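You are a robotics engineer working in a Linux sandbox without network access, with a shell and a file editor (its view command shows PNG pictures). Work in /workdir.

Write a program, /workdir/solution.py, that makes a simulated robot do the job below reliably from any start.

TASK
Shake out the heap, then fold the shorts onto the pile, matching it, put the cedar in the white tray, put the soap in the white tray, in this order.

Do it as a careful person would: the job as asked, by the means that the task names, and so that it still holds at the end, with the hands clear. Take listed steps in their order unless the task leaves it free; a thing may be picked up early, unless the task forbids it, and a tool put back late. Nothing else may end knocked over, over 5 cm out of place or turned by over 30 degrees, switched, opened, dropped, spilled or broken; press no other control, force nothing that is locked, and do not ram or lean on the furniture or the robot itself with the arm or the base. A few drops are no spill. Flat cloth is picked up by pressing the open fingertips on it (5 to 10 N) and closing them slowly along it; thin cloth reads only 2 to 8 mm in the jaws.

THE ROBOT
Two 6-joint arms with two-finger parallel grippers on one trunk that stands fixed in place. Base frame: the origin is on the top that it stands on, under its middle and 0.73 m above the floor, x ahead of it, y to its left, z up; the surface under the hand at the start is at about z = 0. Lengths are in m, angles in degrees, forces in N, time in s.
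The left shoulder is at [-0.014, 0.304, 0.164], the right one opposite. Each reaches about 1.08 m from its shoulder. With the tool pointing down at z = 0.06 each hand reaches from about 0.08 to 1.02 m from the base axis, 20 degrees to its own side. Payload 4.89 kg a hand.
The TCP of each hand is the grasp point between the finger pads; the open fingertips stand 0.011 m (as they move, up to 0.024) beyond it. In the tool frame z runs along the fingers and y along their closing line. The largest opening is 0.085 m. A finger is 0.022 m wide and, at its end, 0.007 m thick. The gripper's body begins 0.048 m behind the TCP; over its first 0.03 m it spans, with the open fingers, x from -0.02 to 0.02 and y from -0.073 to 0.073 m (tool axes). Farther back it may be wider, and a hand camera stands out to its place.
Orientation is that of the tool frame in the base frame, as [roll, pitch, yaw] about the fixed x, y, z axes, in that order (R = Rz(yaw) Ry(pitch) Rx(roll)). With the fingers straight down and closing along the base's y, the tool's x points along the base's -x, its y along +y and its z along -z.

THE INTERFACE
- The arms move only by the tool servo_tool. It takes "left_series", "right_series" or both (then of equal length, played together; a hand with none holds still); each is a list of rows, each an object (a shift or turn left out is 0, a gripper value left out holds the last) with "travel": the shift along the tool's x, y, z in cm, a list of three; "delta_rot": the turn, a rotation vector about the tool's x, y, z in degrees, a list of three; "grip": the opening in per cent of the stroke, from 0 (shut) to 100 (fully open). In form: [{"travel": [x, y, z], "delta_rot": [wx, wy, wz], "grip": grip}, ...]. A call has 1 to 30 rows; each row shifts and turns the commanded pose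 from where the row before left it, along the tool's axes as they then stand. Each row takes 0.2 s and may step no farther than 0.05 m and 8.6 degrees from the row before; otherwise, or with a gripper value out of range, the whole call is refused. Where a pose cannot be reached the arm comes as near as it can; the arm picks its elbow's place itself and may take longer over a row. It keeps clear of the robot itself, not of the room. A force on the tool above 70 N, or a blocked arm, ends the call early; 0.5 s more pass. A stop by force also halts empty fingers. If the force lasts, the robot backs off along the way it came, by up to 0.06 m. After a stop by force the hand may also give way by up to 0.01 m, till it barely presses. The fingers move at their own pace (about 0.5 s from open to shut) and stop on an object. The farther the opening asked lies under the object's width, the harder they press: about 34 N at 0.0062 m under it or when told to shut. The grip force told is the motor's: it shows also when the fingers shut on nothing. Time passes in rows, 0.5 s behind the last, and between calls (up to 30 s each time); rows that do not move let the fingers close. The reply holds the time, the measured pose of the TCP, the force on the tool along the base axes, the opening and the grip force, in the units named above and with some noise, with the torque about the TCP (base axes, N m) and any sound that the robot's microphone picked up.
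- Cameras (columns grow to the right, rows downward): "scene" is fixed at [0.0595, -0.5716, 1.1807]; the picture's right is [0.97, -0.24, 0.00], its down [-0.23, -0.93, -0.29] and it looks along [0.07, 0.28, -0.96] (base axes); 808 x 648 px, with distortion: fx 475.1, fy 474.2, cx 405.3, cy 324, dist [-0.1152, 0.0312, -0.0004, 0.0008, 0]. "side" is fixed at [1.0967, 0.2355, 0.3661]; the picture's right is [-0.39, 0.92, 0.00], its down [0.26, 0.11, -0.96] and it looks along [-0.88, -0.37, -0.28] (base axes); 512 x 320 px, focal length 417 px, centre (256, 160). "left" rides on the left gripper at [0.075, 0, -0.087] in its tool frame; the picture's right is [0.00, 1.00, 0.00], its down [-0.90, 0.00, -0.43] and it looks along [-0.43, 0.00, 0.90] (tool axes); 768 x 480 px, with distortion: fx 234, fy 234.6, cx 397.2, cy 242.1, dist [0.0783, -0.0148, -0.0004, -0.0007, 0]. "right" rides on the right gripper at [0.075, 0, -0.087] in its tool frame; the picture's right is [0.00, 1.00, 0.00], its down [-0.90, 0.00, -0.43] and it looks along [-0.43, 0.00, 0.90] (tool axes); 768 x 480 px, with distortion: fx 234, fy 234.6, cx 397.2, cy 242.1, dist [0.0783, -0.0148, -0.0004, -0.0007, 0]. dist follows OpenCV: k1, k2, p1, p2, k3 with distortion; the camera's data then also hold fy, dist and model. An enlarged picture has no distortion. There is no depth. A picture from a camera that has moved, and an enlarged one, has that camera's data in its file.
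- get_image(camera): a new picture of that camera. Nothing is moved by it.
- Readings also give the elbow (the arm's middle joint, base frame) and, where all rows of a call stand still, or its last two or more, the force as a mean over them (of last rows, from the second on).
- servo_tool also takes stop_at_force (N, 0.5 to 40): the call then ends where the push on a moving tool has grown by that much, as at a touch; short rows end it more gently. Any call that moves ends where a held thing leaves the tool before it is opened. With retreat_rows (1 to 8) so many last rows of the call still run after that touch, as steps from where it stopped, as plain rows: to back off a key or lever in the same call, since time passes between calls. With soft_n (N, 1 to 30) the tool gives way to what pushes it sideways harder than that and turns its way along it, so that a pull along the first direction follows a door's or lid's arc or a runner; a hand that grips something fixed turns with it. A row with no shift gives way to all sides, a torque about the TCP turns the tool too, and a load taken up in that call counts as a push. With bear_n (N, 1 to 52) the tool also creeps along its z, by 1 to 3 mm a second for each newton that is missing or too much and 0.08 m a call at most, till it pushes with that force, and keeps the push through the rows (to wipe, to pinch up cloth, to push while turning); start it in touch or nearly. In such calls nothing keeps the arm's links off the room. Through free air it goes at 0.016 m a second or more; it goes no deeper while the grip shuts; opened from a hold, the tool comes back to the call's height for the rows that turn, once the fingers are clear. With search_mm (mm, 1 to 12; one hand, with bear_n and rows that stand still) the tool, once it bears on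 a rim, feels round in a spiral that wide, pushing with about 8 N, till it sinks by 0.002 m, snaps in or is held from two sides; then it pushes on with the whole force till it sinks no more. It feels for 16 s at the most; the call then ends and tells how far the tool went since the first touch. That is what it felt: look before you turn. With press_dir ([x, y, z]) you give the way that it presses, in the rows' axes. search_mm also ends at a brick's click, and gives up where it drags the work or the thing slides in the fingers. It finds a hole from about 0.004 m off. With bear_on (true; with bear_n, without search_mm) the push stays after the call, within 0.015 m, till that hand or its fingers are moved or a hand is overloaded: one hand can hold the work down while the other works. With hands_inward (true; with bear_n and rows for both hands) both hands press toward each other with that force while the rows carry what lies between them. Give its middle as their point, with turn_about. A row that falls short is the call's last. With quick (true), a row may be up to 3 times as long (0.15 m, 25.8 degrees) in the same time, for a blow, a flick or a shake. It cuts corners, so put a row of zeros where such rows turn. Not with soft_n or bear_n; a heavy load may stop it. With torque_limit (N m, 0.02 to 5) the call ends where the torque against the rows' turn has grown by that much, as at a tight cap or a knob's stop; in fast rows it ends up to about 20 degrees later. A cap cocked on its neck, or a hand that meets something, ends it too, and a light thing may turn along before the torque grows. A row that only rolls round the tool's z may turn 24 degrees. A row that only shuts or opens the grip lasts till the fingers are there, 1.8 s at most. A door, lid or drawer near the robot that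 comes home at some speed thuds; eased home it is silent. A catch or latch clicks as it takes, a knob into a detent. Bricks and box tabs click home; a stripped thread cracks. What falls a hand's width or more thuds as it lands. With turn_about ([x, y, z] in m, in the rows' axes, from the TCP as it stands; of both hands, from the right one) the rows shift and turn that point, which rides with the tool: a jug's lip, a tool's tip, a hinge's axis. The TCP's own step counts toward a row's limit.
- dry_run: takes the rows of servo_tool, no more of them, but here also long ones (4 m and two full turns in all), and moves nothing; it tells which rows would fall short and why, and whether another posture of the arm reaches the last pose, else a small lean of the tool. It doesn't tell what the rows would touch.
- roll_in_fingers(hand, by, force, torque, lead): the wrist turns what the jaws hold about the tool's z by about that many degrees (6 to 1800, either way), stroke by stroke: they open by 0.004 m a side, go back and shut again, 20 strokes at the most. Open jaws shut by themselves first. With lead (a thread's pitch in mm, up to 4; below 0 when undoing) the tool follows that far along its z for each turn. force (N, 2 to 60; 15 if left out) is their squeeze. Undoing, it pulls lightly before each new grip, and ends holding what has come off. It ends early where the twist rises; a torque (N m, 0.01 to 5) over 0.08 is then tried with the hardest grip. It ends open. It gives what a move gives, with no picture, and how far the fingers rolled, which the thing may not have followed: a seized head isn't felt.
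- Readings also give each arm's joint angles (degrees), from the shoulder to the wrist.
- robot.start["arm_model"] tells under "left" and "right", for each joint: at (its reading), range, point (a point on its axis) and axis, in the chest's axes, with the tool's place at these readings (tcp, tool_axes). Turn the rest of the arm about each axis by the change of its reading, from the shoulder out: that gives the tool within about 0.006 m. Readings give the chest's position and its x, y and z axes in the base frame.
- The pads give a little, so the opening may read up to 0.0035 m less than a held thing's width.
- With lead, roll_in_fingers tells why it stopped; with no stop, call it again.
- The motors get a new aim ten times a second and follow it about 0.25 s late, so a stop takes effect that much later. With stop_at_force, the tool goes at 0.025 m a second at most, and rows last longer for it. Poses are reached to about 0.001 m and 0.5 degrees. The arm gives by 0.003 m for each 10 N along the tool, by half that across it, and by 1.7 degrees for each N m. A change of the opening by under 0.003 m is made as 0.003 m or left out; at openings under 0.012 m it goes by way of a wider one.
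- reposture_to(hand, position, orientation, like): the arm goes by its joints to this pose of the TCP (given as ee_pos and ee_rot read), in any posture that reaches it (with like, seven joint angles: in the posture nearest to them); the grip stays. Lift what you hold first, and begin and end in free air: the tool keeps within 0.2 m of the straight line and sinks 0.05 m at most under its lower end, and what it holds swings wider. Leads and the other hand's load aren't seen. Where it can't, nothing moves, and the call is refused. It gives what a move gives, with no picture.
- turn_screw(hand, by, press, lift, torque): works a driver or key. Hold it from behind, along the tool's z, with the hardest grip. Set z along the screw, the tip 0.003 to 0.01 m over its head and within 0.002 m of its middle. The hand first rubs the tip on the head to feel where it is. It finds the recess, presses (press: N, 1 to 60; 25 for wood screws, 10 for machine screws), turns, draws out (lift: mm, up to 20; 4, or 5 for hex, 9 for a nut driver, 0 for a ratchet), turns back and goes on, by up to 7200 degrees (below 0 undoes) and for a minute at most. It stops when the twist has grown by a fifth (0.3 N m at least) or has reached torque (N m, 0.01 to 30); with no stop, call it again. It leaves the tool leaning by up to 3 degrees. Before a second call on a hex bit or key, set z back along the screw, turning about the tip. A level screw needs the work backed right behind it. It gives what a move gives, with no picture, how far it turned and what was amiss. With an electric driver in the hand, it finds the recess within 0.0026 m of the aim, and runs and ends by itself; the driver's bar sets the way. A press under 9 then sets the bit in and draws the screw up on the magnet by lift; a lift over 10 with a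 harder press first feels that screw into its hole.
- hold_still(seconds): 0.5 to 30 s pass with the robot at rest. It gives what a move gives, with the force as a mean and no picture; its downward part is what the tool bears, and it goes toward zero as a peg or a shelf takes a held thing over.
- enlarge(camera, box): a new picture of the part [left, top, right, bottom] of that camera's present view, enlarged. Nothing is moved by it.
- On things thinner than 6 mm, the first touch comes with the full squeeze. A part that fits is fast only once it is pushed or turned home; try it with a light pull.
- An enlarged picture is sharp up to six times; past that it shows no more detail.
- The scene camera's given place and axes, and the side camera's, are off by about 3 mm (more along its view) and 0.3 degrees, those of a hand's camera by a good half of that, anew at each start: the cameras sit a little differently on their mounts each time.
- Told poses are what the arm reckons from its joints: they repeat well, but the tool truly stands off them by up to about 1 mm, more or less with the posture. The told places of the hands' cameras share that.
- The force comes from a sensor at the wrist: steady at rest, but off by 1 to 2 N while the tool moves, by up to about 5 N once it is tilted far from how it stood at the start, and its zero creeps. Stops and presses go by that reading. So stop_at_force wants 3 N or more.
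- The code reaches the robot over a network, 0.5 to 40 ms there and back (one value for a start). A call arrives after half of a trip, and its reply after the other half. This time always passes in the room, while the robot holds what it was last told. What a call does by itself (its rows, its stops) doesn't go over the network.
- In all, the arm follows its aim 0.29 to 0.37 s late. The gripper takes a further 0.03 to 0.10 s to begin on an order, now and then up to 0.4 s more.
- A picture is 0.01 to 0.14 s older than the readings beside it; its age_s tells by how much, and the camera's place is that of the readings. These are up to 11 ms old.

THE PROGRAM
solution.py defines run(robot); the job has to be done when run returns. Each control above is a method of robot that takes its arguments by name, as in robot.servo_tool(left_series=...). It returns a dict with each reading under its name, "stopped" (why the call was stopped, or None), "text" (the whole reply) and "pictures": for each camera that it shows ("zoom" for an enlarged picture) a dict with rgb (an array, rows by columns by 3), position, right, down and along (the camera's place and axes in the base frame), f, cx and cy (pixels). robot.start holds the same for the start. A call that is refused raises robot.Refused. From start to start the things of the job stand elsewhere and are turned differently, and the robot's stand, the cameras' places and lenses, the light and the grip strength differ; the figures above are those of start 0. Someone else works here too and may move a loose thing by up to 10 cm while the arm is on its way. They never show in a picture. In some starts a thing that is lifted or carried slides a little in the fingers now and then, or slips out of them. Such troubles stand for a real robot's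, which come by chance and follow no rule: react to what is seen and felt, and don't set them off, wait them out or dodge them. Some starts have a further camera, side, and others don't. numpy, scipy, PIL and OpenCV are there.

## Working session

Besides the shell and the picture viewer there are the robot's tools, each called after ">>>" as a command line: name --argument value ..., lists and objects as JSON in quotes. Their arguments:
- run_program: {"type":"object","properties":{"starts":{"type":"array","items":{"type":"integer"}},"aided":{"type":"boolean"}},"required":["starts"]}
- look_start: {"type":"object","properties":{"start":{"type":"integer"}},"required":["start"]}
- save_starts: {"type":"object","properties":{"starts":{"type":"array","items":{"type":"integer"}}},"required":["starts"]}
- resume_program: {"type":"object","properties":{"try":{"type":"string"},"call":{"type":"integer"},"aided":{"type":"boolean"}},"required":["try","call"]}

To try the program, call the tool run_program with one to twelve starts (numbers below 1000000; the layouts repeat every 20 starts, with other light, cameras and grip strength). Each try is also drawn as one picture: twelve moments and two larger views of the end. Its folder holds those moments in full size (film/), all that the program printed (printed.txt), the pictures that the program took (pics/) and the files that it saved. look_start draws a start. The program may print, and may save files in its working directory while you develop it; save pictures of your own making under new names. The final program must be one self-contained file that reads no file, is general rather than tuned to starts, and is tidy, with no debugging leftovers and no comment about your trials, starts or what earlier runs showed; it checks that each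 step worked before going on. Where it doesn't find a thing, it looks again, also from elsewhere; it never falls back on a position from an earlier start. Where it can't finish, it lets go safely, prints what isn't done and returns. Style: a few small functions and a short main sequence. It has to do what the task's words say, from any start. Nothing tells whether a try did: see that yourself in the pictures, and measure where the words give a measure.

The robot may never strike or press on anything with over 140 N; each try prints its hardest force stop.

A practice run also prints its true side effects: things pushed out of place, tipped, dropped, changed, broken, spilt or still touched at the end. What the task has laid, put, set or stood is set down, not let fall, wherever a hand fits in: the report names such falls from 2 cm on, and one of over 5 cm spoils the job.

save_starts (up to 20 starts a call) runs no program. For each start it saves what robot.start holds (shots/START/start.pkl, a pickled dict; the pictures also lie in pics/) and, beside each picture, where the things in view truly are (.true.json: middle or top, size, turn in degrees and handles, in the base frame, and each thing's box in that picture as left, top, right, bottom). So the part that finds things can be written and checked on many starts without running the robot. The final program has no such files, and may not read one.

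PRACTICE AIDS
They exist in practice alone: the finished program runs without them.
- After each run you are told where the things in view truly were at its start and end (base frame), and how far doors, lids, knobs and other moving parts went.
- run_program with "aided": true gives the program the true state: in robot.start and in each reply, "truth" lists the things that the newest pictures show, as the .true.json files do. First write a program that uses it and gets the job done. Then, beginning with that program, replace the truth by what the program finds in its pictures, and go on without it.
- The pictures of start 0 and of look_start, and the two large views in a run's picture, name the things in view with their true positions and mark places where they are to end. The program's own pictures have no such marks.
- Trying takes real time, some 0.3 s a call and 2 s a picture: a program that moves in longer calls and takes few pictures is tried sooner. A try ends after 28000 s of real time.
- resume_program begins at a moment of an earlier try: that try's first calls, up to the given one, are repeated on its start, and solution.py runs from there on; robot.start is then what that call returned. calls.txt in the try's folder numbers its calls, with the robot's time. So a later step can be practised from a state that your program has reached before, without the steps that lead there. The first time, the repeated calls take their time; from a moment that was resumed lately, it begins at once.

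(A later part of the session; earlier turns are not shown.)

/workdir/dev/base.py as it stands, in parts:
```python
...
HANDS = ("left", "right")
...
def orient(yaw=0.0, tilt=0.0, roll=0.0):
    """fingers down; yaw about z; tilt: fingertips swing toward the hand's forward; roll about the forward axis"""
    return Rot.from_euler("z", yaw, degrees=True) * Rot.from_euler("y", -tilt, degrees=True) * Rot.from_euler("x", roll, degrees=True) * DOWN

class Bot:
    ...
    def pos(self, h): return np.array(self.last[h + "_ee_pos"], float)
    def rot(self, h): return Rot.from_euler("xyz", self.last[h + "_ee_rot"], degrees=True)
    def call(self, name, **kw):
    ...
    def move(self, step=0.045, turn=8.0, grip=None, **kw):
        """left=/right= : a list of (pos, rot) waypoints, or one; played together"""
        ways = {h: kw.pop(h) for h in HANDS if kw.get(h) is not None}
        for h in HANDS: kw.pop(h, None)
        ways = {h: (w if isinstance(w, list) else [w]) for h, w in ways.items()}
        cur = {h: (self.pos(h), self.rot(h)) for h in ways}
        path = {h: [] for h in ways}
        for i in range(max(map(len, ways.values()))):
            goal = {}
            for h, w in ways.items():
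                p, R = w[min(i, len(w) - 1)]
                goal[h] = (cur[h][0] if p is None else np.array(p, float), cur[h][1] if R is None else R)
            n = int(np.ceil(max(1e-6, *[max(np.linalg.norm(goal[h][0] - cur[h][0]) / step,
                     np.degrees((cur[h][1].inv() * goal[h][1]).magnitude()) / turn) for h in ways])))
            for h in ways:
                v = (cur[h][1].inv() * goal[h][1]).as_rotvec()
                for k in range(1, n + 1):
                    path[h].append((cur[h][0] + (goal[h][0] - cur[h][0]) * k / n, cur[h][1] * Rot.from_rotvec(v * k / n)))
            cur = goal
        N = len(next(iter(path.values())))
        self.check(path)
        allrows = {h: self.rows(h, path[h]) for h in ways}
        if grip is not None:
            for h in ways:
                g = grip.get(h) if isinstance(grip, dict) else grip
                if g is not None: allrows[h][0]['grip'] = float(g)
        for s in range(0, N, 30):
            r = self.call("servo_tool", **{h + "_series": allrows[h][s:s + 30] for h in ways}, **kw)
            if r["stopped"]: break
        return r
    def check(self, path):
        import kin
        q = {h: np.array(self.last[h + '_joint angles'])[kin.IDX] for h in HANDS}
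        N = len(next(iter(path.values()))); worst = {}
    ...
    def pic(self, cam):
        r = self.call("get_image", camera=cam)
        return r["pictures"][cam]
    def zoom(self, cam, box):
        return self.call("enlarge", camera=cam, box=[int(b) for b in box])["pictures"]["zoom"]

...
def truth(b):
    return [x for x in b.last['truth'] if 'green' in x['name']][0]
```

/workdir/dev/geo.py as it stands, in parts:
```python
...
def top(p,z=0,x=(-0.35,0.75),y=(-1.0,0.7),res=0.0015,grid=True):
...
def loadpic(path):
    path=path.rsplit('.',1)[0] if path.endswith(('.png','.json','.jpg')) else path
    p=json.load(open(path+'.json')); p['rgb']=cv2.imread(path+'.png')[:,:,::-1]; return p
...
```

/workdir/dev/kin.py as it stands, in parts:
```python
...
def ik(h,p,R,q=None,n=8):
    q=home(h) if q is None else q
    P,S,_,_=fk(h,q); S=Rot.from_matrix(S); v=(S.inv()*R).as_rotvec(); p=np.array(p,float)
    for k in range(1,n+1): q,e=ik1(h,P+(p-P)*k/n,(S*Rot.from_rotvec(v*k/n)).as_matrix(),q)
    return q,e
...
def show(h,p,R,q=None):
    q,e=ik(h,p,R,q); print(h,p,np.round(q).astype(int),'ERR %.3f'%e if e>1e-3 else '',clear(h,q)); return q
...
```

```bash
cd /workdir; cat runs/007_start0/log.txt; dev/m.py 7 35 -h 400
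```

```text
   WARN {'right table': (-0.218, 3), 'right ik': (-0.88, 3)}
#1 servo_tool t=46.7 rt=5.8  
   l [ 0.64  -0.22   0.499] F [-2.7, -0.1, 1.1] w 0.0027 34.1 J [ 32  38  32 102  64 -36]
   r [ 0.619 -0.57   0.502] F [0.1, 3.5, -2.6] w 0.0041 33.6 J [-36  44   1  15  73  28]
   T [[0.659 -0.258 0.095] [0.659 -0.519 0.154] [0.568 -0.538 0.459] [0.637 -0.205 0.491]] n [0.622 -0.379 0.513] open 0.13 top 0.535
#2 get_image t=None rt=1.5  side
   WARN {'left board': (-0.012, 26)}
#3 servo_tool t=52.9 rt=31.8  
   l [ 0.202 -0.219  0.03 ] F [-0.5, -0.2, 2.0] w 0.0027 34.3 J [ 63  35 121 196  82  -9]
   r [ 0.2   -0.567  0.031] F [1.4, 2.7, -0.7] w 0.0041 33.7 J [-80  -3 144 106  95  -8]
   T [[0.584 -0.217 0.01] [0.521 -0.59 0.002] [0.168 -0.506 0.001] [0.199 -0.204 0.021]] n [0.194 -0.377 0.048] open 0.62 top 0.064
#4 get_image t=None rt=1.5  side
   WARN {'left board': (-0.013, 0)}
#5 servo_tool t=54.2 rt=4.4  
   l [ 0.202 -0.219  0.029] F [-1.5, 2.3, 1.6] w 0.0507 0.1 J [ 63  35 121 196  82 -10]
   r [ 0.2   -0.567  0.031] F [0.6, 1.8, -1.7] w 0.0513 0.0 J [-80  -3 144 106  95  -8]
   T [[0.581 -0.215 0.011] [0.522 -0.589 0.002] [0.167 -0.498 0.001] [0.198 -0.21 0.026]] n [0.187 -0.371 0.032] open 0.63 top 0.057
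   WARN {'left ik': (-0.285, 15)}
#6 servo_tool t=58.1 rt=5.8  
   l [ 0.373 -0.294  0.319] F [-1.6, 1.4, 0.5] w 0.0847 0.0 J [51 60  1 47 72 45]
   r [ 0.149 -0.799  0.3  ] F [0.0, 0.4, -0.5] w 0.0853 0.1 J [-97 -17 111  94  90 -37]
   T [[0.574 -0.211 0.013] [0.522 -0.589 0.002] [0.167 -0.498 0.001] [0.188 -0.208 0.009]] n [0.184 -0.372 0.031] open 0.64 top 0.057
#7 get_image t=None rt=2.1  left
#8 get_image t=None rt=0.4  side
#9 get_image t=None rt=1.4  scene
```

View /workdir/dev/a.jpg

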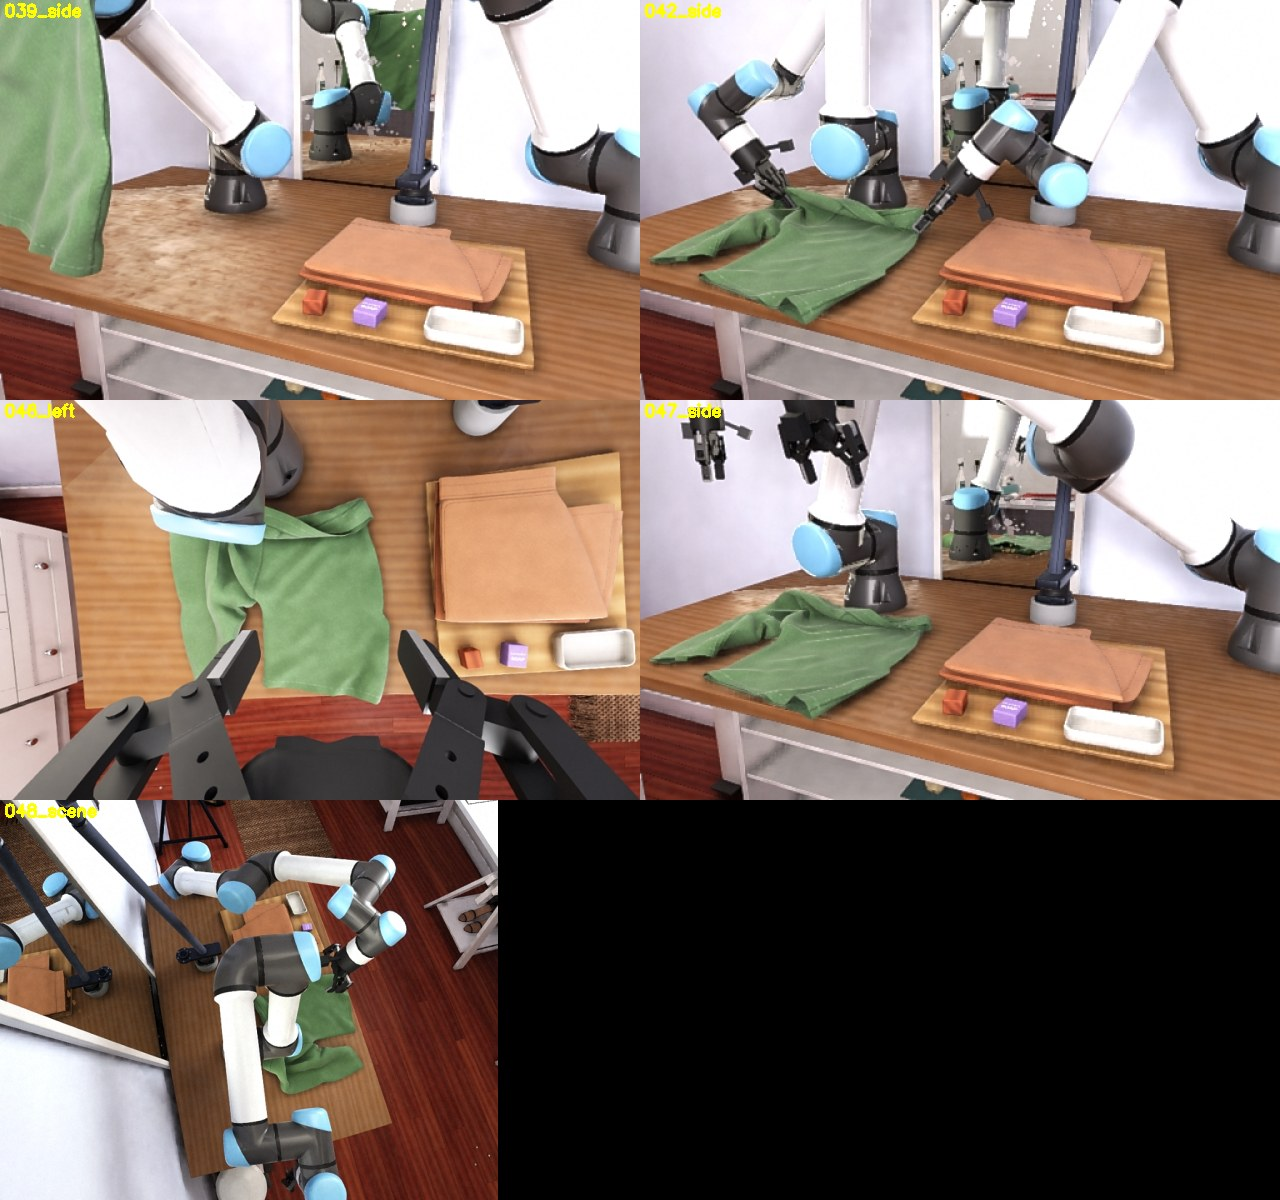

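```bash
cd /workdir/dev; python3 -c "
from geo import *
a=top(loadpic('../runs/007_start0/pics/046_left'),0.005,(0.1,0.62),(-0.72,-0.12),0.0008)
b=top(loadpic('../runs/003_start0/pics/002_zoom'),0.04,(0.0,0.52),(-0.15,0.3),0.0008)
cv2.imwrite('a.jpg',np.hstack([a,b]))"
```

```text
(no output)
```

View /workdir/dev/a.jpg

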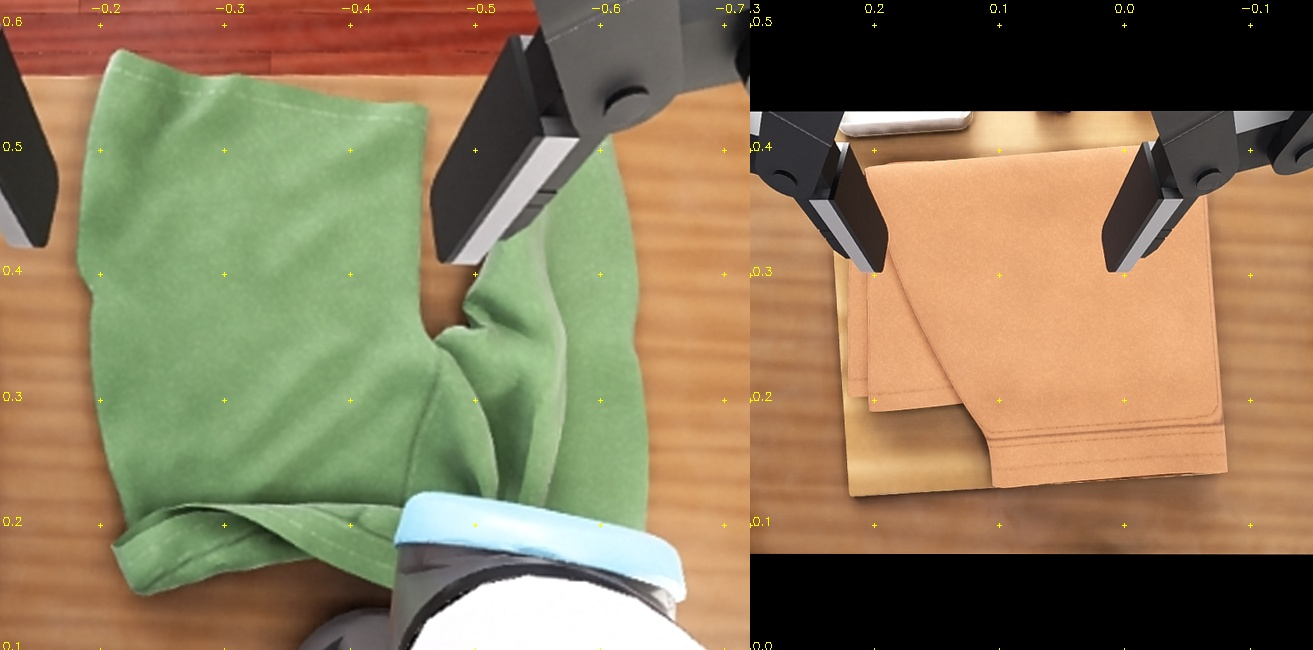

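```bash
cd /workdir/dev; python3 -c "
from geo import *
def box(im,c,s,yaw,X,Y,res,col):
    a=np.radians(yaw); u=np.array([np.cos(a),np.sin(a)]); v=np.array([-u[1],u[0]])
    P=[np.array(c)+i*s[0]/2*u+j*s[1]/2*v for i,j in((1,1),(1,-1),(-1,-1),(-1,1))]
    cv2.polylines(im,[np.array([[(Y[1]-p[1])/res,(X[1]-p[0])/res] for p in P]).astype(np.int32)],True,col,1)
out=[]
X,Y=(0.08,0.46),(-0.12,0.28)
for f in ['../runs/003_start0/pics/002_zoom','../runs/002_start0/pics/002_left','../runs/003_start0/pics/012_scene','../runs/002_start0/pics/009_zoom','../runs/007_start0/pics/046_left','../runs/002_start0/pics/006_left']:
    b=top(loadpic(f),0.04,X,Y,0.0008)
    box(b,(0.264,0.082),(0.317,0.278),95,X,Y,0.0008,(255,0,0))
    out.append(b)
cv2.imwrite('a.jpg',np.vstack([np.hstack(out[:3]),np.hstack(out[3:])]))"
```

```text
(no output)
```

View /workdir/dev/a.jpg

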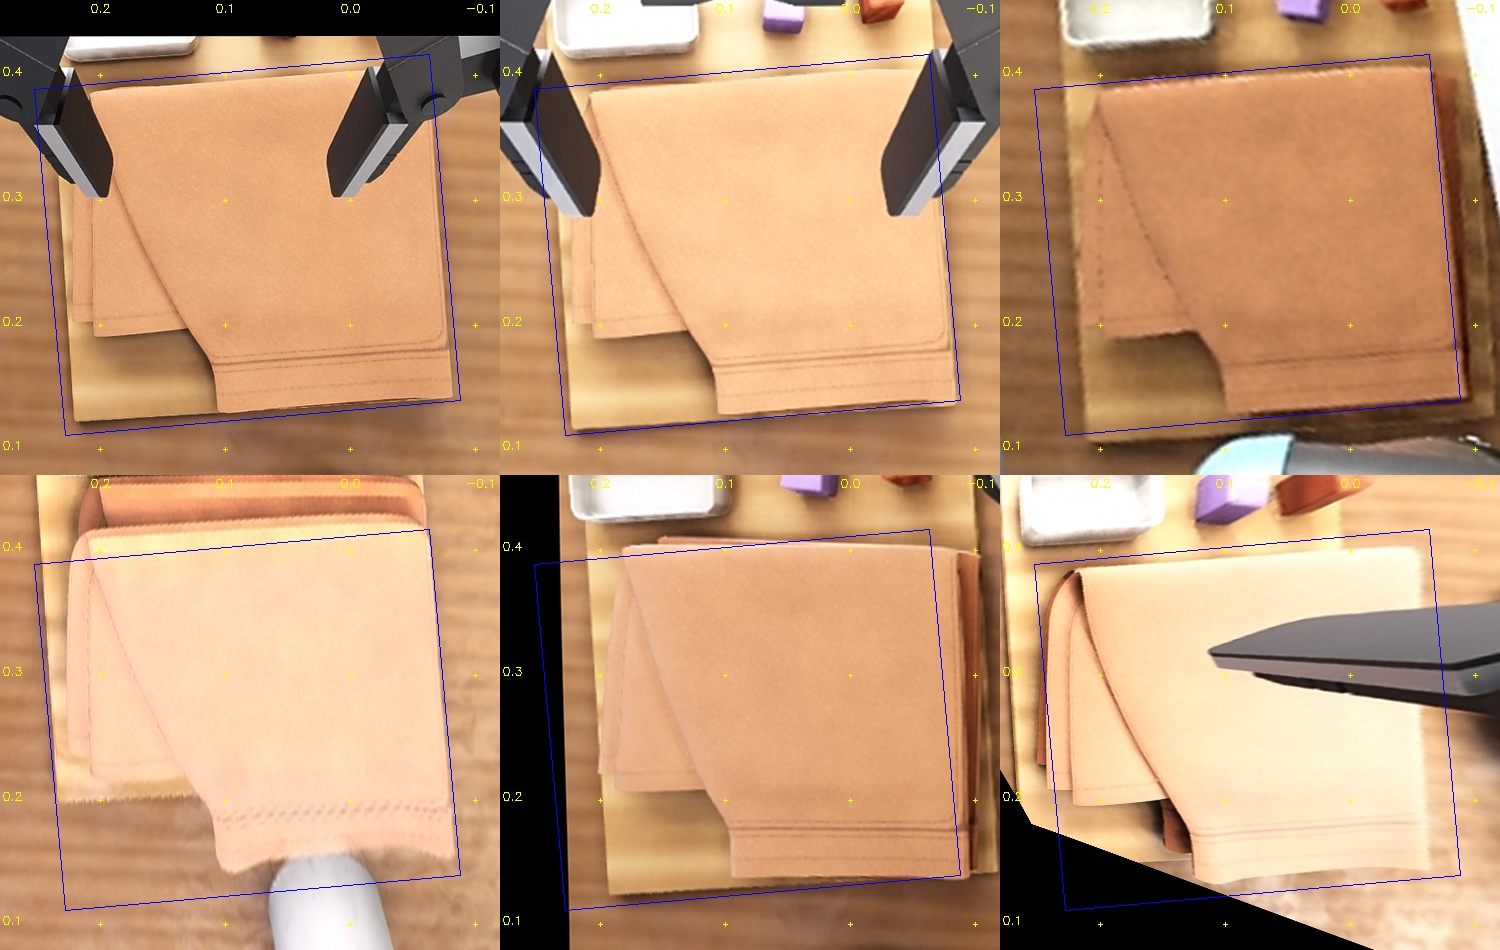

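```bash
cd /workdir; cat >> dev/base.py <<'E'

def corner(b,i): return np.array(truth(b)['own_corners'][i])
def pinch(b, hands, force=7, n=8, start=100):
    rows = [{"grip": float(start)}] * 3 + [{"grip": float(g)} for g in np.linspace(start, 0, n + 1)[1:]]
    return b.call('servo_tool', **{h + '_series': rows for h in hands}, bear_n=force)
E
cat > solution.py <<'E'
import sys; sys.path.insert(0,'/workdir/dev')
from base import *

def run(robot):
    b = Bot(robot)
    R=orient(-90,0)
    b.move(left=[([0.42,-0.3,0.15],orient(-45,0)),([0.44,-0.31,0.06],R),([0.44,-0.31,0.022],R)])
    pinch(b,['left'])
    b.pic('left')
    b.move(left=([0.44,-0.31,0.12],R), step=0.03)
    b.zoom('side',[0,80,280,255])
E
wc -l runs/007_start0/calls.txt
```

```text
35 runs/007_start0/calls.txt
```

>>> resume_program --try "007_start0" --call 32 --aided true

```text
start 0: the program ran to its end; ended at 68 s after 5 calls; force stops 0; side effects: shorts is still touched; picture: runs/008_start0/film.png
truly, at the start (base frame, m): green shorts middle [0.299, -0.319, 0.033], its own corners (two of the hem, then the upper outer ends) [[0.253, -0.309, 0.001], [0.262, -0.438, 0.001], [0.367, -0.437, 0.006], [0.392, -0.289, 0.002]], the middle of its top edge [0.319, -0.395, 0.001], 18% lying open; cedar middle [0.481, -0.028, 0.02], turned 100.0 degrees; cedar dish top [0.467, 0.186, 0.012], turned 94.0 degrees; soap middle [0.476, 0.052, 0.018], turned 85.0 degrees; white tray middle [0.467, 0.186, 0.017], turned 94.0 degrees; linen board middle [0.317, 0.082, 0.004], turned 94.0 degrees; folded orange shorts middle [0.264, 0.082, 0.032], turned 95.0 degrees; folded orange shorts middle [0.283, 0.082, 0.016], turned 92.0 degrees
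truly, at the end (base frame, m): green shorts middle [0.329, -0.411, 0.028], its own corners (two of the hem, then the upper outer ends) [[0.512, -0.261, 0.001], [0.523, -0.589, 0.002], [0.164, -0.488, 0.001], [0.27, -0.19, 0.009]], the middle of its top edge [0.22, -0.35, 0.023], 50% lying open; cedar middle [0.481, -0.029, 0.02], turned 100.0 degrees; cedar dish top [0.467, 0.188, 0.012], turned 94.0 degrees; soap middle [0.476, 0.051, 0.018], turned 85.0 degrees; folded orange shorts middle [0.29, 0.074, 0.016], turned 88.0 degrees; folded orange shorts middle [0.271, 0.07, 0.032], turned 91.0 degrees; linen board middle [0.317, 0.081, 0.004], turned 94.0 degrees
```

```bash
cd /workdir; cat runs/008_start0/log.txt; dev/m.py 8 46 -h 350
```

```text
#1 servo_tool t=61.4 rt=1.8  
   l [ 0.44  -0.309  0.021] F [-0.5, 1.7, -1.0] w 0.0847 0.1 J [ 53  55  57 112  90 -37]
   T [[0.574 -0.211 0.013] [0.522 -0.589 0.002] [0.167 -0.498 0.001] [0.188 -0.208 0.009]] n [0.184 -0.372 0.031] open 0.64 top 0.057
#2 servo_tool t=66.5 rt=18.2  
   l [ 0.44  -0.31   0.027] F [-0.9, 0.4, 7.8] w 0.0041 33.7 J [ 53  54  57 112  90 -37]
   T [[0.562 -0.257 0.014] [0.522 -0.589 0.002] [0.166 -0.495 0.001] [0.235 -0.199 0.008]] n [0.201 -0.362 0.024] open 0.58 top 0.057
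#3 get_image t=None rt=2.8  left
#4 servo_tool t=67.9 rt=5.6  
   l [ 0.44  -0.31   0.116] F [-1.1, 1.2, -1.0] w 0.0041 34.1 J [ 53  50  51 101  90 -37]
   T [[0.512 -0.261 0.001] [0.523 -0.589 0.002] [0.164 -0.488 0.001] [0.27 -0.19 0.009]] n [0.22 -0.35 0.023] open 0.5 top 0.129
#5 enlarge t=None rt=0.9  side
```

View /workdir/dev/a.jpg

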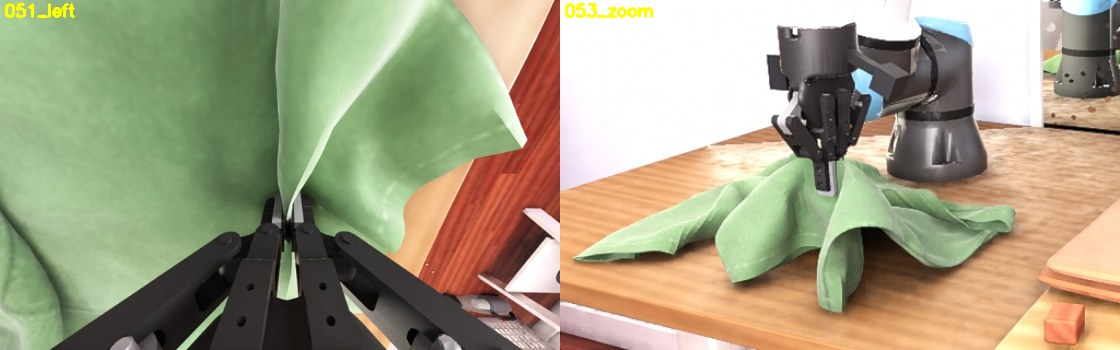

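```bash
cd /workdir; cat >> dev/base.py <<'E'

def shake(b, hands, vec, n=3):
    seq = [1, 0, -1, 0] * n
    kw = {}
    for h in hands:
        t = b.rot(h).inv().apply(vec) * 100
        kw[h + '_series'] = [{"travel": [float(v) for v in t * s]} for s in seq]
    return b.call('servo_tool', quick=True, **kw)
E
cat > solution.py <<'E'
import sys; sys.path.insert(0,'/workdir/dev')
from base import *

def run(robot):
    b = Bot(robot)
    L=orient(-90,0); R=orient(-90,0)
    b.move(left=[([0.45,-0.23,0.2],orient(-45,0)),([0.535,-0.215,0.06],L),([0.535,-0.215,0.022],L)],
           right=[([0.42,-0.7,0.2],R),([0.505,-0.585,0.06],R),([0.505,-0.585,0.022],R)], grip=60)
    pinch(b,HANDS,start=60,n=5)
    b.pic('left'); b.pic('right')
    L=orient(-90,30); R=orient(-90,-30)
    b.move(left=([0.5,-0.13,0.55],L), right=([0.5,-0.69,0.55],R))
    b.pic('side')
    shake(b,HANDS,[0,0,-0.08],2)
    b.pic('side')
    b.move(left=([0.64,-0.13,0.5],L), right=([0.62,-0.69,0.45],R))
    b.move(left=[([0.6,-0.13,0.15],L),([0.5,-0.13,0.08],L),([0.14,-0.13,0.04],orient(-90,10))], right=[([0.6,-0.69,0.15],R),([0.5,-0.69,0.08],R),([0.14,-0.69,0.04],orient(-90,-10))])
    b.pic('side')
    b.move(left=(None,None), right=(None,None), grip=50)
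    b.move(left=[([0.15,-0.10,0.15],None),([0.4,0,0.3],orient(-45,0))], right=[([0.14,-0.72,0.15],None),([0.36,-0.6,0.3],orient(-45,-10)),([0.42,-0.42,0.33],orient(0,-25))], grip=100)
    b.pic('right'); b.pic('side')
E
```

```text
(no output)
```

>>> resume_program --try "007_start0" --call 32 --aided true

```text
start 0: the program ran to its end; ended at 88 s after 15 calls; force stops 0; side effects: none; picture: runs/009_start0/film.png
truly, at the start (base frame, m): green shorts middle [0.299, -0.319, 0.033], its own corners (two of the hem, then the upper outer ends) [[0.253, -0.309, 0.001], [0.262, -0.438, 0.001], [0.367, -0.437, 0.006], [0.392, -0.289, 0.002]], the middle of its top edge [0.319, -0.395, 0.001], 18% lying open; cedar middle [0.481, -0.028, 0.02], turned 100.0 degrees; cedar dish top [0.467, 0.186, 0.012], turned 94.0 degrees; soap middle [0.476, 0.052, 0.018], turned 85.0 degrees; white tray middle [0.467, 0.186, 0.017], turned 94.0 degrees; linen board middle [0.317, 0.082, 0.004], turned 94.0 degrees; folded orange shorts middle [0.264, 0.082, 0.032], turned 95.0 degrees; folded orange shorts middle [0.283, 0.082, 0.016], turned 92.0 degrees
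truly, at the end (base frame, m): green shorts middle [0.337, -0.398, 0.006], its own corners (two of the hem, then the upper outer ends) [[0.16, -0.127, 0.008], [0.134, -0.689, 0.012], [0.561, -0.569, 0.021], [0.547, -0.195, 0.002]], the middle of its top edge [0.558, -0.385, 0.003], 75% lying open; cedar middle [0.481, -0.029, 0.02], turned 100.0 degrees; cedar dish top [0.467, 0.188, 0.012], turned 94.0 degrees; soap middle [0.476, 0.051, 0.018], turned 85.0 degrees; folded orange shorts middle [0.271, 0.07, 0.032], turned 91.0 degrees; folded orange shorts middle [0.29, 0.074, 0.016], turned 88.0 degrees; linen board middle [0.317, 0.081, 0.004], turned 94.0 degrees; white tray middle [0.467, 0.188, 0.017], turned 94.0 degrees
```

```bash
cd /workdir; cat runs/009_start0/log.txt; dev/m.py 9 46 -h 300
```

```text
#1 servo_tool t=61.6 rt=3.7  
   l [ 0.535 -0.214  0.024] F [-1.6, 1.9, 5.1] w 0.0513 1.1 J [ 43  50  65 116  90 -47]
   r [ 0.507 -0.585  0.023] F [-0.5, 0.1, 1.8] w 0.0513 0.1 J [-37  16 126 142  90  53]
   T [[0.574 -0.206 0.002] [0.522 -0.589 0.002] [0.167 -0.498 0.001] [0.188 -0.208 0.009]] n [0.184 -0.372 0.031] open 0.64 top 0.057
#2 servo_tool t=69.5 rt=32.7  
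   l [ 0.535 -0.215  0.027] F [0.3, 0.5, 6.5] w 0.0071 21.7 J [ 44  50  65 116  90 -47]
   r [ 0.507 -0.586  0.026] F [-1.7, 1.1, 7.9] w 0.0085 5.4 J [-37  15 126 141  90  54]
   T [[0.554 -0.208 0.004] [0.509 -0.588 0.003] [0.167 -0.498 0.001] [0.206 -0.202 0.011]] n [0.188 -0.371 0.029] open 0.64 top 0.055
#3 get_image t=None rt=2.5  left
#4 get_image t=None rt=1.3  right
#5 servo_tool t=72.6 rt=13.9  
   l [ 0.502 -0.13   0.546] F [-1.6, 1.4, -0.3] w 0.0041 33.4 J [ 32  21  44  82  65 -55]
   r [ 0.498 -0.69   0.547] F [0.2, 2.8, -1.2] w 0.0041 30.6 J [-55  25  26  25  73  31]
   T [[0.509 -0.144 0.507] [0.499 -0.681 0.526] [0.478 -0.571 0.092] [0.451 -0.207 0.11]] n [0.47 -0.385 0.098] open 0.16 top 0.552
#6 get_image t=None rt=1.0  side
#7 servo_tool t=75.1 rt=8.3  
   l [ 0.502 -0.13   0.546] F [-2.0, 1.3, -1.0] w 0.0041 34.0 J [ 32  21  44  82  65 -55]
   r [ 0.498 -0.69   0.547] F [-0.2, 2.2, -1.8] w 0.0041 30.1 J [-55  25  26  25  73  31]
   T [[0.509 -0.144 0.507] [0.498 -0.681 0.526] [0.483 -0.573 0.091] [0.456 -0.209 0.108]] n [0.479 -0.387 0.096] open 0.14 top 0.553
#8 get_image t=None rt=1.6  side
#9 servo_tool t=77.4 rt=6.7  
   l [ 0.64  -0.13   0.499] F [-1.5, 0.9, -1.2] w 0.0041 33.3 J [ 26  40  20  74  63 -61]
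   r [ 0.62  -0.691  0.45 ] F [0.0, 1.9, -0.7] w 0.0041 30.7 J [-46  32  32  41  70  40]
   T [[0.646 -0.144 0.461] [0.62 -0.683 0.43] [0.621 -0.536 0.007] [0.594 -0.183 0.058]] n [0.621 -0.351 0.029] open 0.13 top 0.503
#10 servo_tool t=83.0 rt=22.0  
   l [ 0.141 -0.13   0.041] F [0.4, 0.9, 0.6] w 0.0041 34.1 J [ 66  20 120 149  86 -24]
   r [ 0.14  -0.689  0.04 ] F [0.9, 1.3, 0.0] w 0.0041 30.7 J [-100  -10  147  127   92  -10]
   T [[0.153 -0.13 0.004] [0.141 -0.688 0.017] [0.561 -0.569 0.021] [0.547 -0.195 0.002]] n [0.558 -0.385 0.003] open 0.74 top 0.041
#11 get_image t=None rt=1.7  side
#12 servo_tool t=84.0 rt=3.2  
   l [ 0.141 -0.13   0.041] F [-0.5, 1.4, 0.1] w 0.0432 0.2 J [ 66  20 120 149  86 -24]
   r [ 0.14  -0.689  0.041] F [0.6, 0.6, 0.8] w 0.0428 0.0 J [-100  -10  147  127   92  -10]
   T [[0.16 -0.127 0.008] [0.137 -0.689 0.013] [0.561 -0.569 0.021] [0.547 -0.195 0.002]] n [0.558 -0.385 0.003] open 0.75 top 0.036
#13 servo_tool t=87.9 rt=5.0  
   l [0.398 0.001 0.3  ] F [-1.0, 1.2, -0.4] w 0.0853 0.1 J [37  4 92 97 90 -8]
   r [ 0.421 -0.419  0.329] F [0.1, -1.7, -2.3] w 0.0847 0.1 J [-17  -5  95  66  97 -15]
   T [[0.16 -0.127 0.008] [0.134 -0.689 0.012] [0.561 -0.569 0.021] [0.547 -0.195 0.002]] n [0.558 -0.385 0.003] open 0.75 top 0.036
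#14 get_image t=None rt=1.6  right
#15 get_image t=None rt=0.5  side
```

View /workdir/dev/a.jpg

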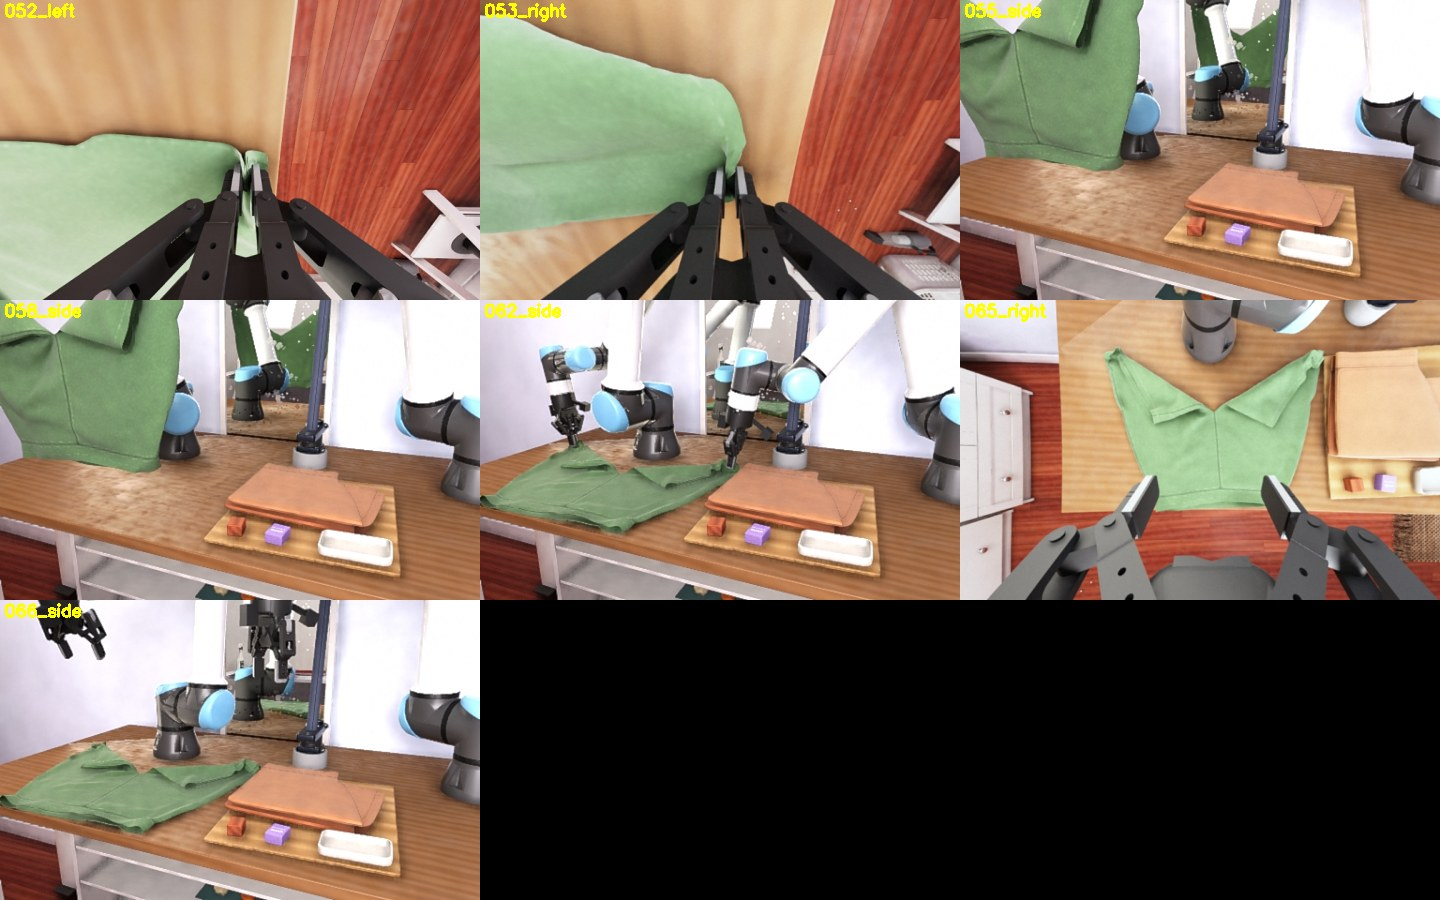

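```bash
cd /workdir/dev; python3 - <<'E'
from kin import *
from base import *
for t in (0,-20,-30,-40,-50):
  for yaw in (-90,-70):
    q,_=ik('right',[0.4,-0.58,0.05],orient(yaw,t))
    print(yaw,t,end=' '); q=show('right',[0.15,-0.57,0.03],orient(yaw,t),q)
for t in (0,15,30):
    show('left',[0.15,-0.22,0.03],orient(-90,t))
E
cd ..; cat > solution.py <<'E'
import sys; sys.path.insert(0,'/workdir/dev')
from base import *

def run(robot):
    b = Bot(robot)
    L=orient(-90,0); R=orient(-90,0)
    b.move(left=[([0.53,-0.212,0.06],L),([0.53,-0.212,0.022],L)],
           right=[([0.535,-0.555,0.06],R),([0.535,-0.555,0.022],R)], grip=45)
    pinch(b,HANDS,start=45,n=4)
    b.pic('left'); b.pic('right')
    L=orient(-90,20); R=orient(-90,-25)
    b.move(left=([0.5,-0.23,0.53],L), right=([0.5,-0.57,0.53],R))
    shake(b,HANDS,[0,0,-0.08],1)
    b.pic('side')
    b.move(left=([0.64,-0.23,0.45],L), right=([0.64,-0.57,0.45],R))
    b.move(left=[([0.6,-0.23,0.12],L),([0.5,-0.23,0.06],L),([0.155,-0.23,0.03],orient(-90,10))], right=[([0.6,-0.57,0.12],R),([0.5,-0.57,0.06],R),([0.155,-0.57,0.03],orient(-90,-35))])
    b.pic('side')
    b.move(left=(None,None), right=(None,None), grip=40)
    b.move(left=[([0.15,-0.20,0.12],None),([0.4,0,0.3],orient(-45,0))], right=[([0.15,-0.63,0.1],None),([0.36,-0.65,0.3],orient(-45,-10)),([0.36,-0.40,0.36],orient(0,-25))])
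    b.pic('right'); b.pic('side')
E
wc -l runs/009_start0/calls.txt
```

```text
-90 0 right [0.15, -0.57, 0.03] [-109  -59  164  107   90  -19] ERR 0.016 {'wall': 0.225, 'table': 0.102, 'self': -0.033, 'fore': 0.082, 'mast': 0.145, 'board': 0.069}
-70 0 right [0.15, -0.57, 0.03] [-109  -59  164  107   90  -39] ERR 0.016 {'wall': 0.225, 'table': 0.102, 'self': -0.021, 'fore': 0.082, 'mast': 0.145, 'board': 0.069}
-90 -20 right [0.15, -0.57, 0.03] [-101  -25  156  112   94  -11]  {'wall': 0.217, 'table': 0.084, 'self': 0.01, 'fore': 0.081, 'mast': 0.207, 'board': 1.0}
-70 -20 right [0.15, -0.57, 0.03] [-94 -22 156 115  98 -23]  {'wall': 0.225, 'table': 0.084, 'self': 0.026, 'fore': 0.081, 'mast': 0.208, 'board': 1.0}
-90 -30 right [0.15, -0.57, 0.03] [-100  -14  151  108   95   -8]  {'wall': 0.213, 'table': 0.077, 'self': 0.033, 'fore': 0.081, 'mast': 0.268, 'board': 1.0}
-70 -30 right [0.15, -0.57, 0.03] [-91 -12 150 110 100 -18]  {'wall': 0.225, 'table': 0.077, 'self': 0.05, 'fore': 0.08, 'mast': 0.277, 'board': 1.0}
-90 -40 right [0.15, -0.57, 0.03] [-98  -4 146 102  95  -6]  {'wall': 0.209, 'table': 0.067, 'self': 0.055, 'fore': 0.081, 'mast': 0.333, 'board': 1.0}
-70 -40 right [0.15, -0.57, 0.03] [-88  -2 145 104 102 -14]  {'wall': 0.225, 'table': 0.067, 'self': 0.073, 'fore': 0.08, 'mast': 0.344, 'board': 1.0}
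-90 -50 right [0.15, -0.57, 0.03] [-98   5 141  96  96  -5]  {'wall': 0.206, 'table': 0.054, 'self': 0.078, 'fore': 0.081, 'mast': 0.347, 'board': 1.0}
-70 -50 right [0.15, -0.57, 0.03] [-87   7 140  97 103 -11]  {'wall': 0.225, 'table': 0.054, 'self': 0.095, 'fore': 0.079, 'mast': 0.347, 'board': 1.0}
left [0.15, -0.22, 0.03] [ 70  33  97 130  90 -20]  {'wall': 0.075, 'table': 0.09, 'self': 0.276, 'fore': 0.082, 'mast': 0.064, 'board': 0.058}
left [0.15, -0.22, 0.03] [ 68  30 109 152  84 -21]  {'wall': 0.077, 'table': 0.08, 'self': 0.262, 'fore': 0.081, 'mast': 0.081, 'board': 0.035}
left [0.15, -0.22, 0.03] [ 65  31 118 177  78 -22]  {'wall': 0.08, 'table': 0.053, 'self': 0.241, 'fore': 0.079, 'mast': 0.072, 'board': 0.008}
47 runs/009_start0/calls.txt
```

>>> resume_program --try "009_start0" --call 45 --aided true

```text
start 0: the program ran to its end; ended at 117 s after 14 calls; force stops 0; side effects: none; picture: runs/010_start0/film.png
truly, at the start (base frame, m): green shorts middle [0.299, -0.319, 0.033], its own corners (two of the hem, then the upper outer ends) [[0.253, -0.309, 0.001], [0.262, -0.438, 0.001], [0.367, -0.437, 0.006], [0.392, -0.289, 0.002]], the middle of its top edge [0.319, -0.395, 0.001], 18% lying open; cedar middle [0.481, -0.028, 0.02], turned 100.0 degrees; cedar dish top [0.467, 0.186, 0.012], turned 94.0 degrees; soap middle [0.476, 0.052, 0.018], turned 85.0 degrees; white tray middle [0.467, 0.186, 0.017], turned 94.0 degrees; linen board middle [0.317, 0.082, 0.004], turned 94.0 degrees; folded orange shorts middle [0.264, 0.082, 0.032], turned 95.0 degrees; folded orange shorts middle [0.283, 0.082, 0.016], turned 92.0 degrees
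truly, at the end (base frame, m): green shorts middle [0.362, -0.404, 0.007], its own corners (two of the hem, then the upper outer ends) [[0.462, -0.288, 0.002], [0.598, -0.608, 0.003], [0.162, -0.564, 0.032], [0.154, -0.198, 0.021]], the middle of its top edge [0.154, -0.376, 0.006], 71% lying open; cedar middle [0.481, -0.029, 0.02], turned 100.0 degrees; cedar dish top [0.467, 0.188, 0.012], turned 94.0 degrees; soap middle [0.476, 0.051, 0.018], turned 85.0 degrees; folded orange shorts middle [0.271, 0.07, 0.032], turned 91.0 degrees; folded orange shorts middle [0.29, 0.074, 0.016], turned 88.0 degrees; linen board middle [0.317, 0.081, 0.004], turned 94.0 degrees; white tray middle [0.467, 0.188, 0.017], turned 94.0 degrees
WARN 5 {'left ik': (-0.146, 11)}
WARN 8 {'left ik': (-0.343, 3)}
```

```bash
cd /workdir; cat runs/010_start0/log.txt; dev/m.py 10 65 -h 300
```

```text
#1 servo_tool t=91.3 rt=3.5  
   l [ 0.53  -0.213  0.026] F [-0.9, 3.3, 6.6] w 0.0384 1.4 J [ 44  50  66 116  90 -46]
   r [ 0.536 -0.556  0.025] F [-1.0, 0.2, 7.6] w 0.0388 0.3 J [-32  17 123 141  90  58]
   T [[0.16 -0.127 0.008] [0.134 -0.689 0.012] [0.558 -0.571 0.003] [0.548 -0.195 0.004]] n [0.558 -0.385 0.003] open 0.75 top 0.036
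#2 servo_tool t=98.7 rt=39.8  
   l [ 0.53  -0.214  0.027] F [-0.4, 0.0, 6.5] w 0.0031 14.9 J [ 44  50  66 116  90 -47]
   r [ 0.536 -0.555  0.027] F [-1.3, 1.0, 6.4] w 0.0027 33.3 J [-32  17 123 140  90  58]
   T [[0.169 -0.129 0.008] [0.139 -0.685 0.012] [0.554 -0.569 0.005] [0.537 -0.195 0.015]] n [0.564 -0.386 0.003] open 0.74 top 0.036
#3 get_image t=None rt=2.5  left
#4 get_image t=None rt=1.5  right
   WARN {'left ik': (-0.146, 11)}
#5 servo_tool t=102.8 rt=15.4  
   l [ 0.499 -0.229  0.504] F [-1.6, 1.9, -0.1] w 0.0031 14.8 J [ 42  46   4  63  76 -46]
   r [ 0.501 -0.569  0.528] F [0.7, 2.0, -2.0] w 0.0027 33.6 J [-45   7  53  42  73  42]
   T [[0.445 -0.235 0.021] [0.465 -0.556 0.063] [0.52 -0.57 0.5] [0.503 -0.214 0.486]] n [0.558 -0.398 0.44] open 0.13 top 0.526
#6 servo_tool t=105.0 rt=7.1  
   l [ 0.499 -0.229  0.503] F [-1.2, 1.7, -0.5] w 0.0031 14.3 J [ 42  45   6  65  76 -46]
   r [ 0.501 -0.569  0.528] F [0.4, 1.6, -1.6] w 0.0027 33.8 J [-45   7  53  42  73  42]
   T [[0.437 -0.237 0.028] [0.458 -0.542 0.064] [0.52 -0.57 0.499] [0.503 -0.214 0.485]] n [0.557 -0.397 0.44] open 0.13 top 0.526
#7 get_image t=None rt=1.9  side
   WARN {'left ik': (-0.343, 3)}
#8 servo_tool t=105.9 rt=3.0  
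   l [ 0.516 -0.228  0.495] F [-2.2, 1.5, 0.0] w 0.0031 14.3 J [ 41  48   2  63  75 -47]
   r [ 0.536 -0.569  0.509] F [0.1, 1.8, -1.2] w 0.0027 33.8 J [-42  10  53  46  72  45]
   T [[0.474 -0.222 0.014] [0.505 -0.545 0.044] [0.555 -0.571 0.48] [0.519 -0.213 0.477]] n [0.581 -0.394 0.426] open 0.12 top 0.507
#9 servo_tool t=110.7 rt=20.7  
   l [ 0.157 -0.229  0.029] F [-0.1, 1.1, -0.4] w 0.0031 15.0 J [ 68  32 103 144  86 -22]
   r [ 0.155 -0.569  0.031] F [1.6, 1.9, 2.8] w 0.0027 34.1 J [-98  -9 148 105  94  -7]
   T [[0.462 -0.288 0.002] [0.6 -0.607 0.001] [0.174 -0.568 0.008] [0.158 -0.212 0.017]] n [0.158 -0.392 0.011] open 0.69 top 0.037
#10 get_image t=None rt=1.7  side
#11 servo_tool t=112.7 rt=5.9  
   l [ 0.157 -0.229  0.029] F [-0.8, 1.2, -0.2] w 0.034 0.0 J [ 68  32 103 144  86 -21]
   r [ 0.155 -0.572  0.03 ] F [0.2, 2.8, 1.9] w 0.0337 0.2 J [-98  -8 148 105  94  -7]
   T [[0.462 -0.288 0.002] [0.6 -0.607 0.002] [0.189 -0.57 0.009] [0.172 -0.212 0.026]] n [0.159 -0.391 0.007] open 0.7 top 0.036
#12 servo_tool t=117.0 rt=7.0  
   l [ 0.4   -0.001  0.301] F [-1.0, 0.0, -0.3] w 0.034 0.0 J [37  5 92 96 90 -9]
   r [ 0.36  -0.399  0.359] F [0.2, -1.4, -2.2] w 0.0337 0.1 J [-16 -14  98  60  97 -15]
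   T [[0.462 -0.288 0.002] [0.598 -0.608 0.003] [0.162 -0.564 0.032] [0.154 -0.198 0.021]] n [0.154 -0.376 0.006] open 0.71 top 0.036
#13 get_image t=None rt=2.0  right
#14 get_image t=None rt=0.4  side
```

View /workdir/dev/a.jpg

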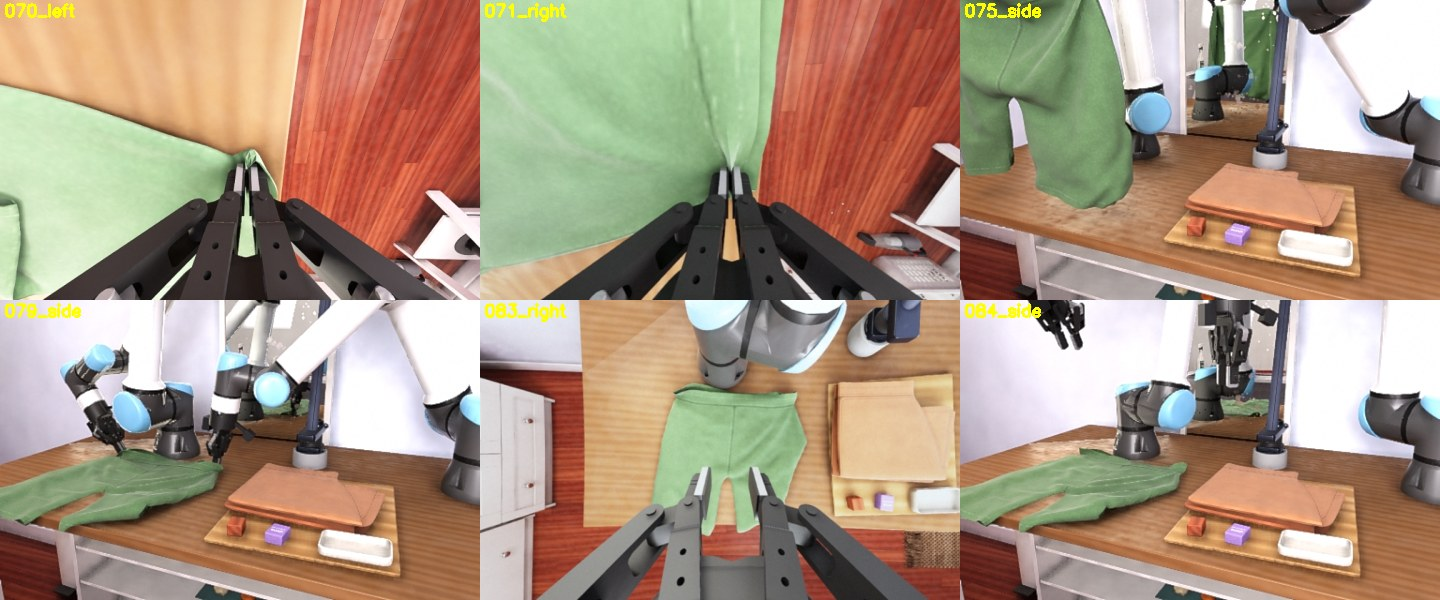

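```bash
cd /workdir; python3 - <<'E'
s=open('dev/base.py').read()
s=s.replace("""            if r["stopped"]: break
""","""            if r["stopped"]: break
        for h in ways:
            e = np.linalg.norm(self.pos(h) - path[h][-1][0])
            if e > 0.012 and not r['stopped']: print('SHORT', self.n, h, round(e, 3))
""")
open('dev/base.py','w').write(s)
E
cat > solution.py <<'E'
import sys; sys.path.insert(0,'/workdir/dev')
from base import *

def run(robot):
    b = Bot(robot)
    L=orient(-90,0); R=orient(-90,0)
    b.move(left=[([0.525,-0.203,0.06],L),([0.525,-0.203,0.026],L)],
           right=[([0.53,-0.568,0.06],R),([0.53,-0.568,0.026],R)], grip=65)
    pinch(b,HANDS,start=65,n=3)
    L=orient(-75,40); R=orient(-90,-25)
    b.move(left=([0.5,-0.22,0.52],L), right=([0.5,-0.58,0.52],R))
    b.pic('side')
    b.move(left=[([0.63,-0.22,0.52],L),([0.62,-0.22,0.3],orient(-85,25))], right=[([0.63,-0.58,0.52],R),([0.62,-0.58,0.3],R)], step=0.035)
    L=orient(-90,10)
    b.move(left=[([0.6,-0.22,0.06],L),([0.55,-0.22,0.035],L),([0.4,-0.22,0.035],L)], right=[([0.6,-0.58,0.06],R),([0.55,-0.58,0.035],R),([0.4,-0.58,0.035],R)], step=0.03)
    b.pic('side')
    b.move(left=([0.165,-0.22,0.03],L), right=([0.165,-0.58,0.03],orient(-90,-35)), step=0.025)
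    b.move(left=(None,None), right=(None,None), grip=40)
    b.move(left=[([0.16,-0.20,0.12],None),([0.4,0,0.3],orient(-45,0))], right=[([0.165,-0.63,0.1],None),([0.40,-0.65,0.3],orient(-45,-10)),([0.5,-0.40,0.3],orient(0,-20))], grip=100)
    b.pic('right'); b.pic('side')
E
```

```text
(no output)
```

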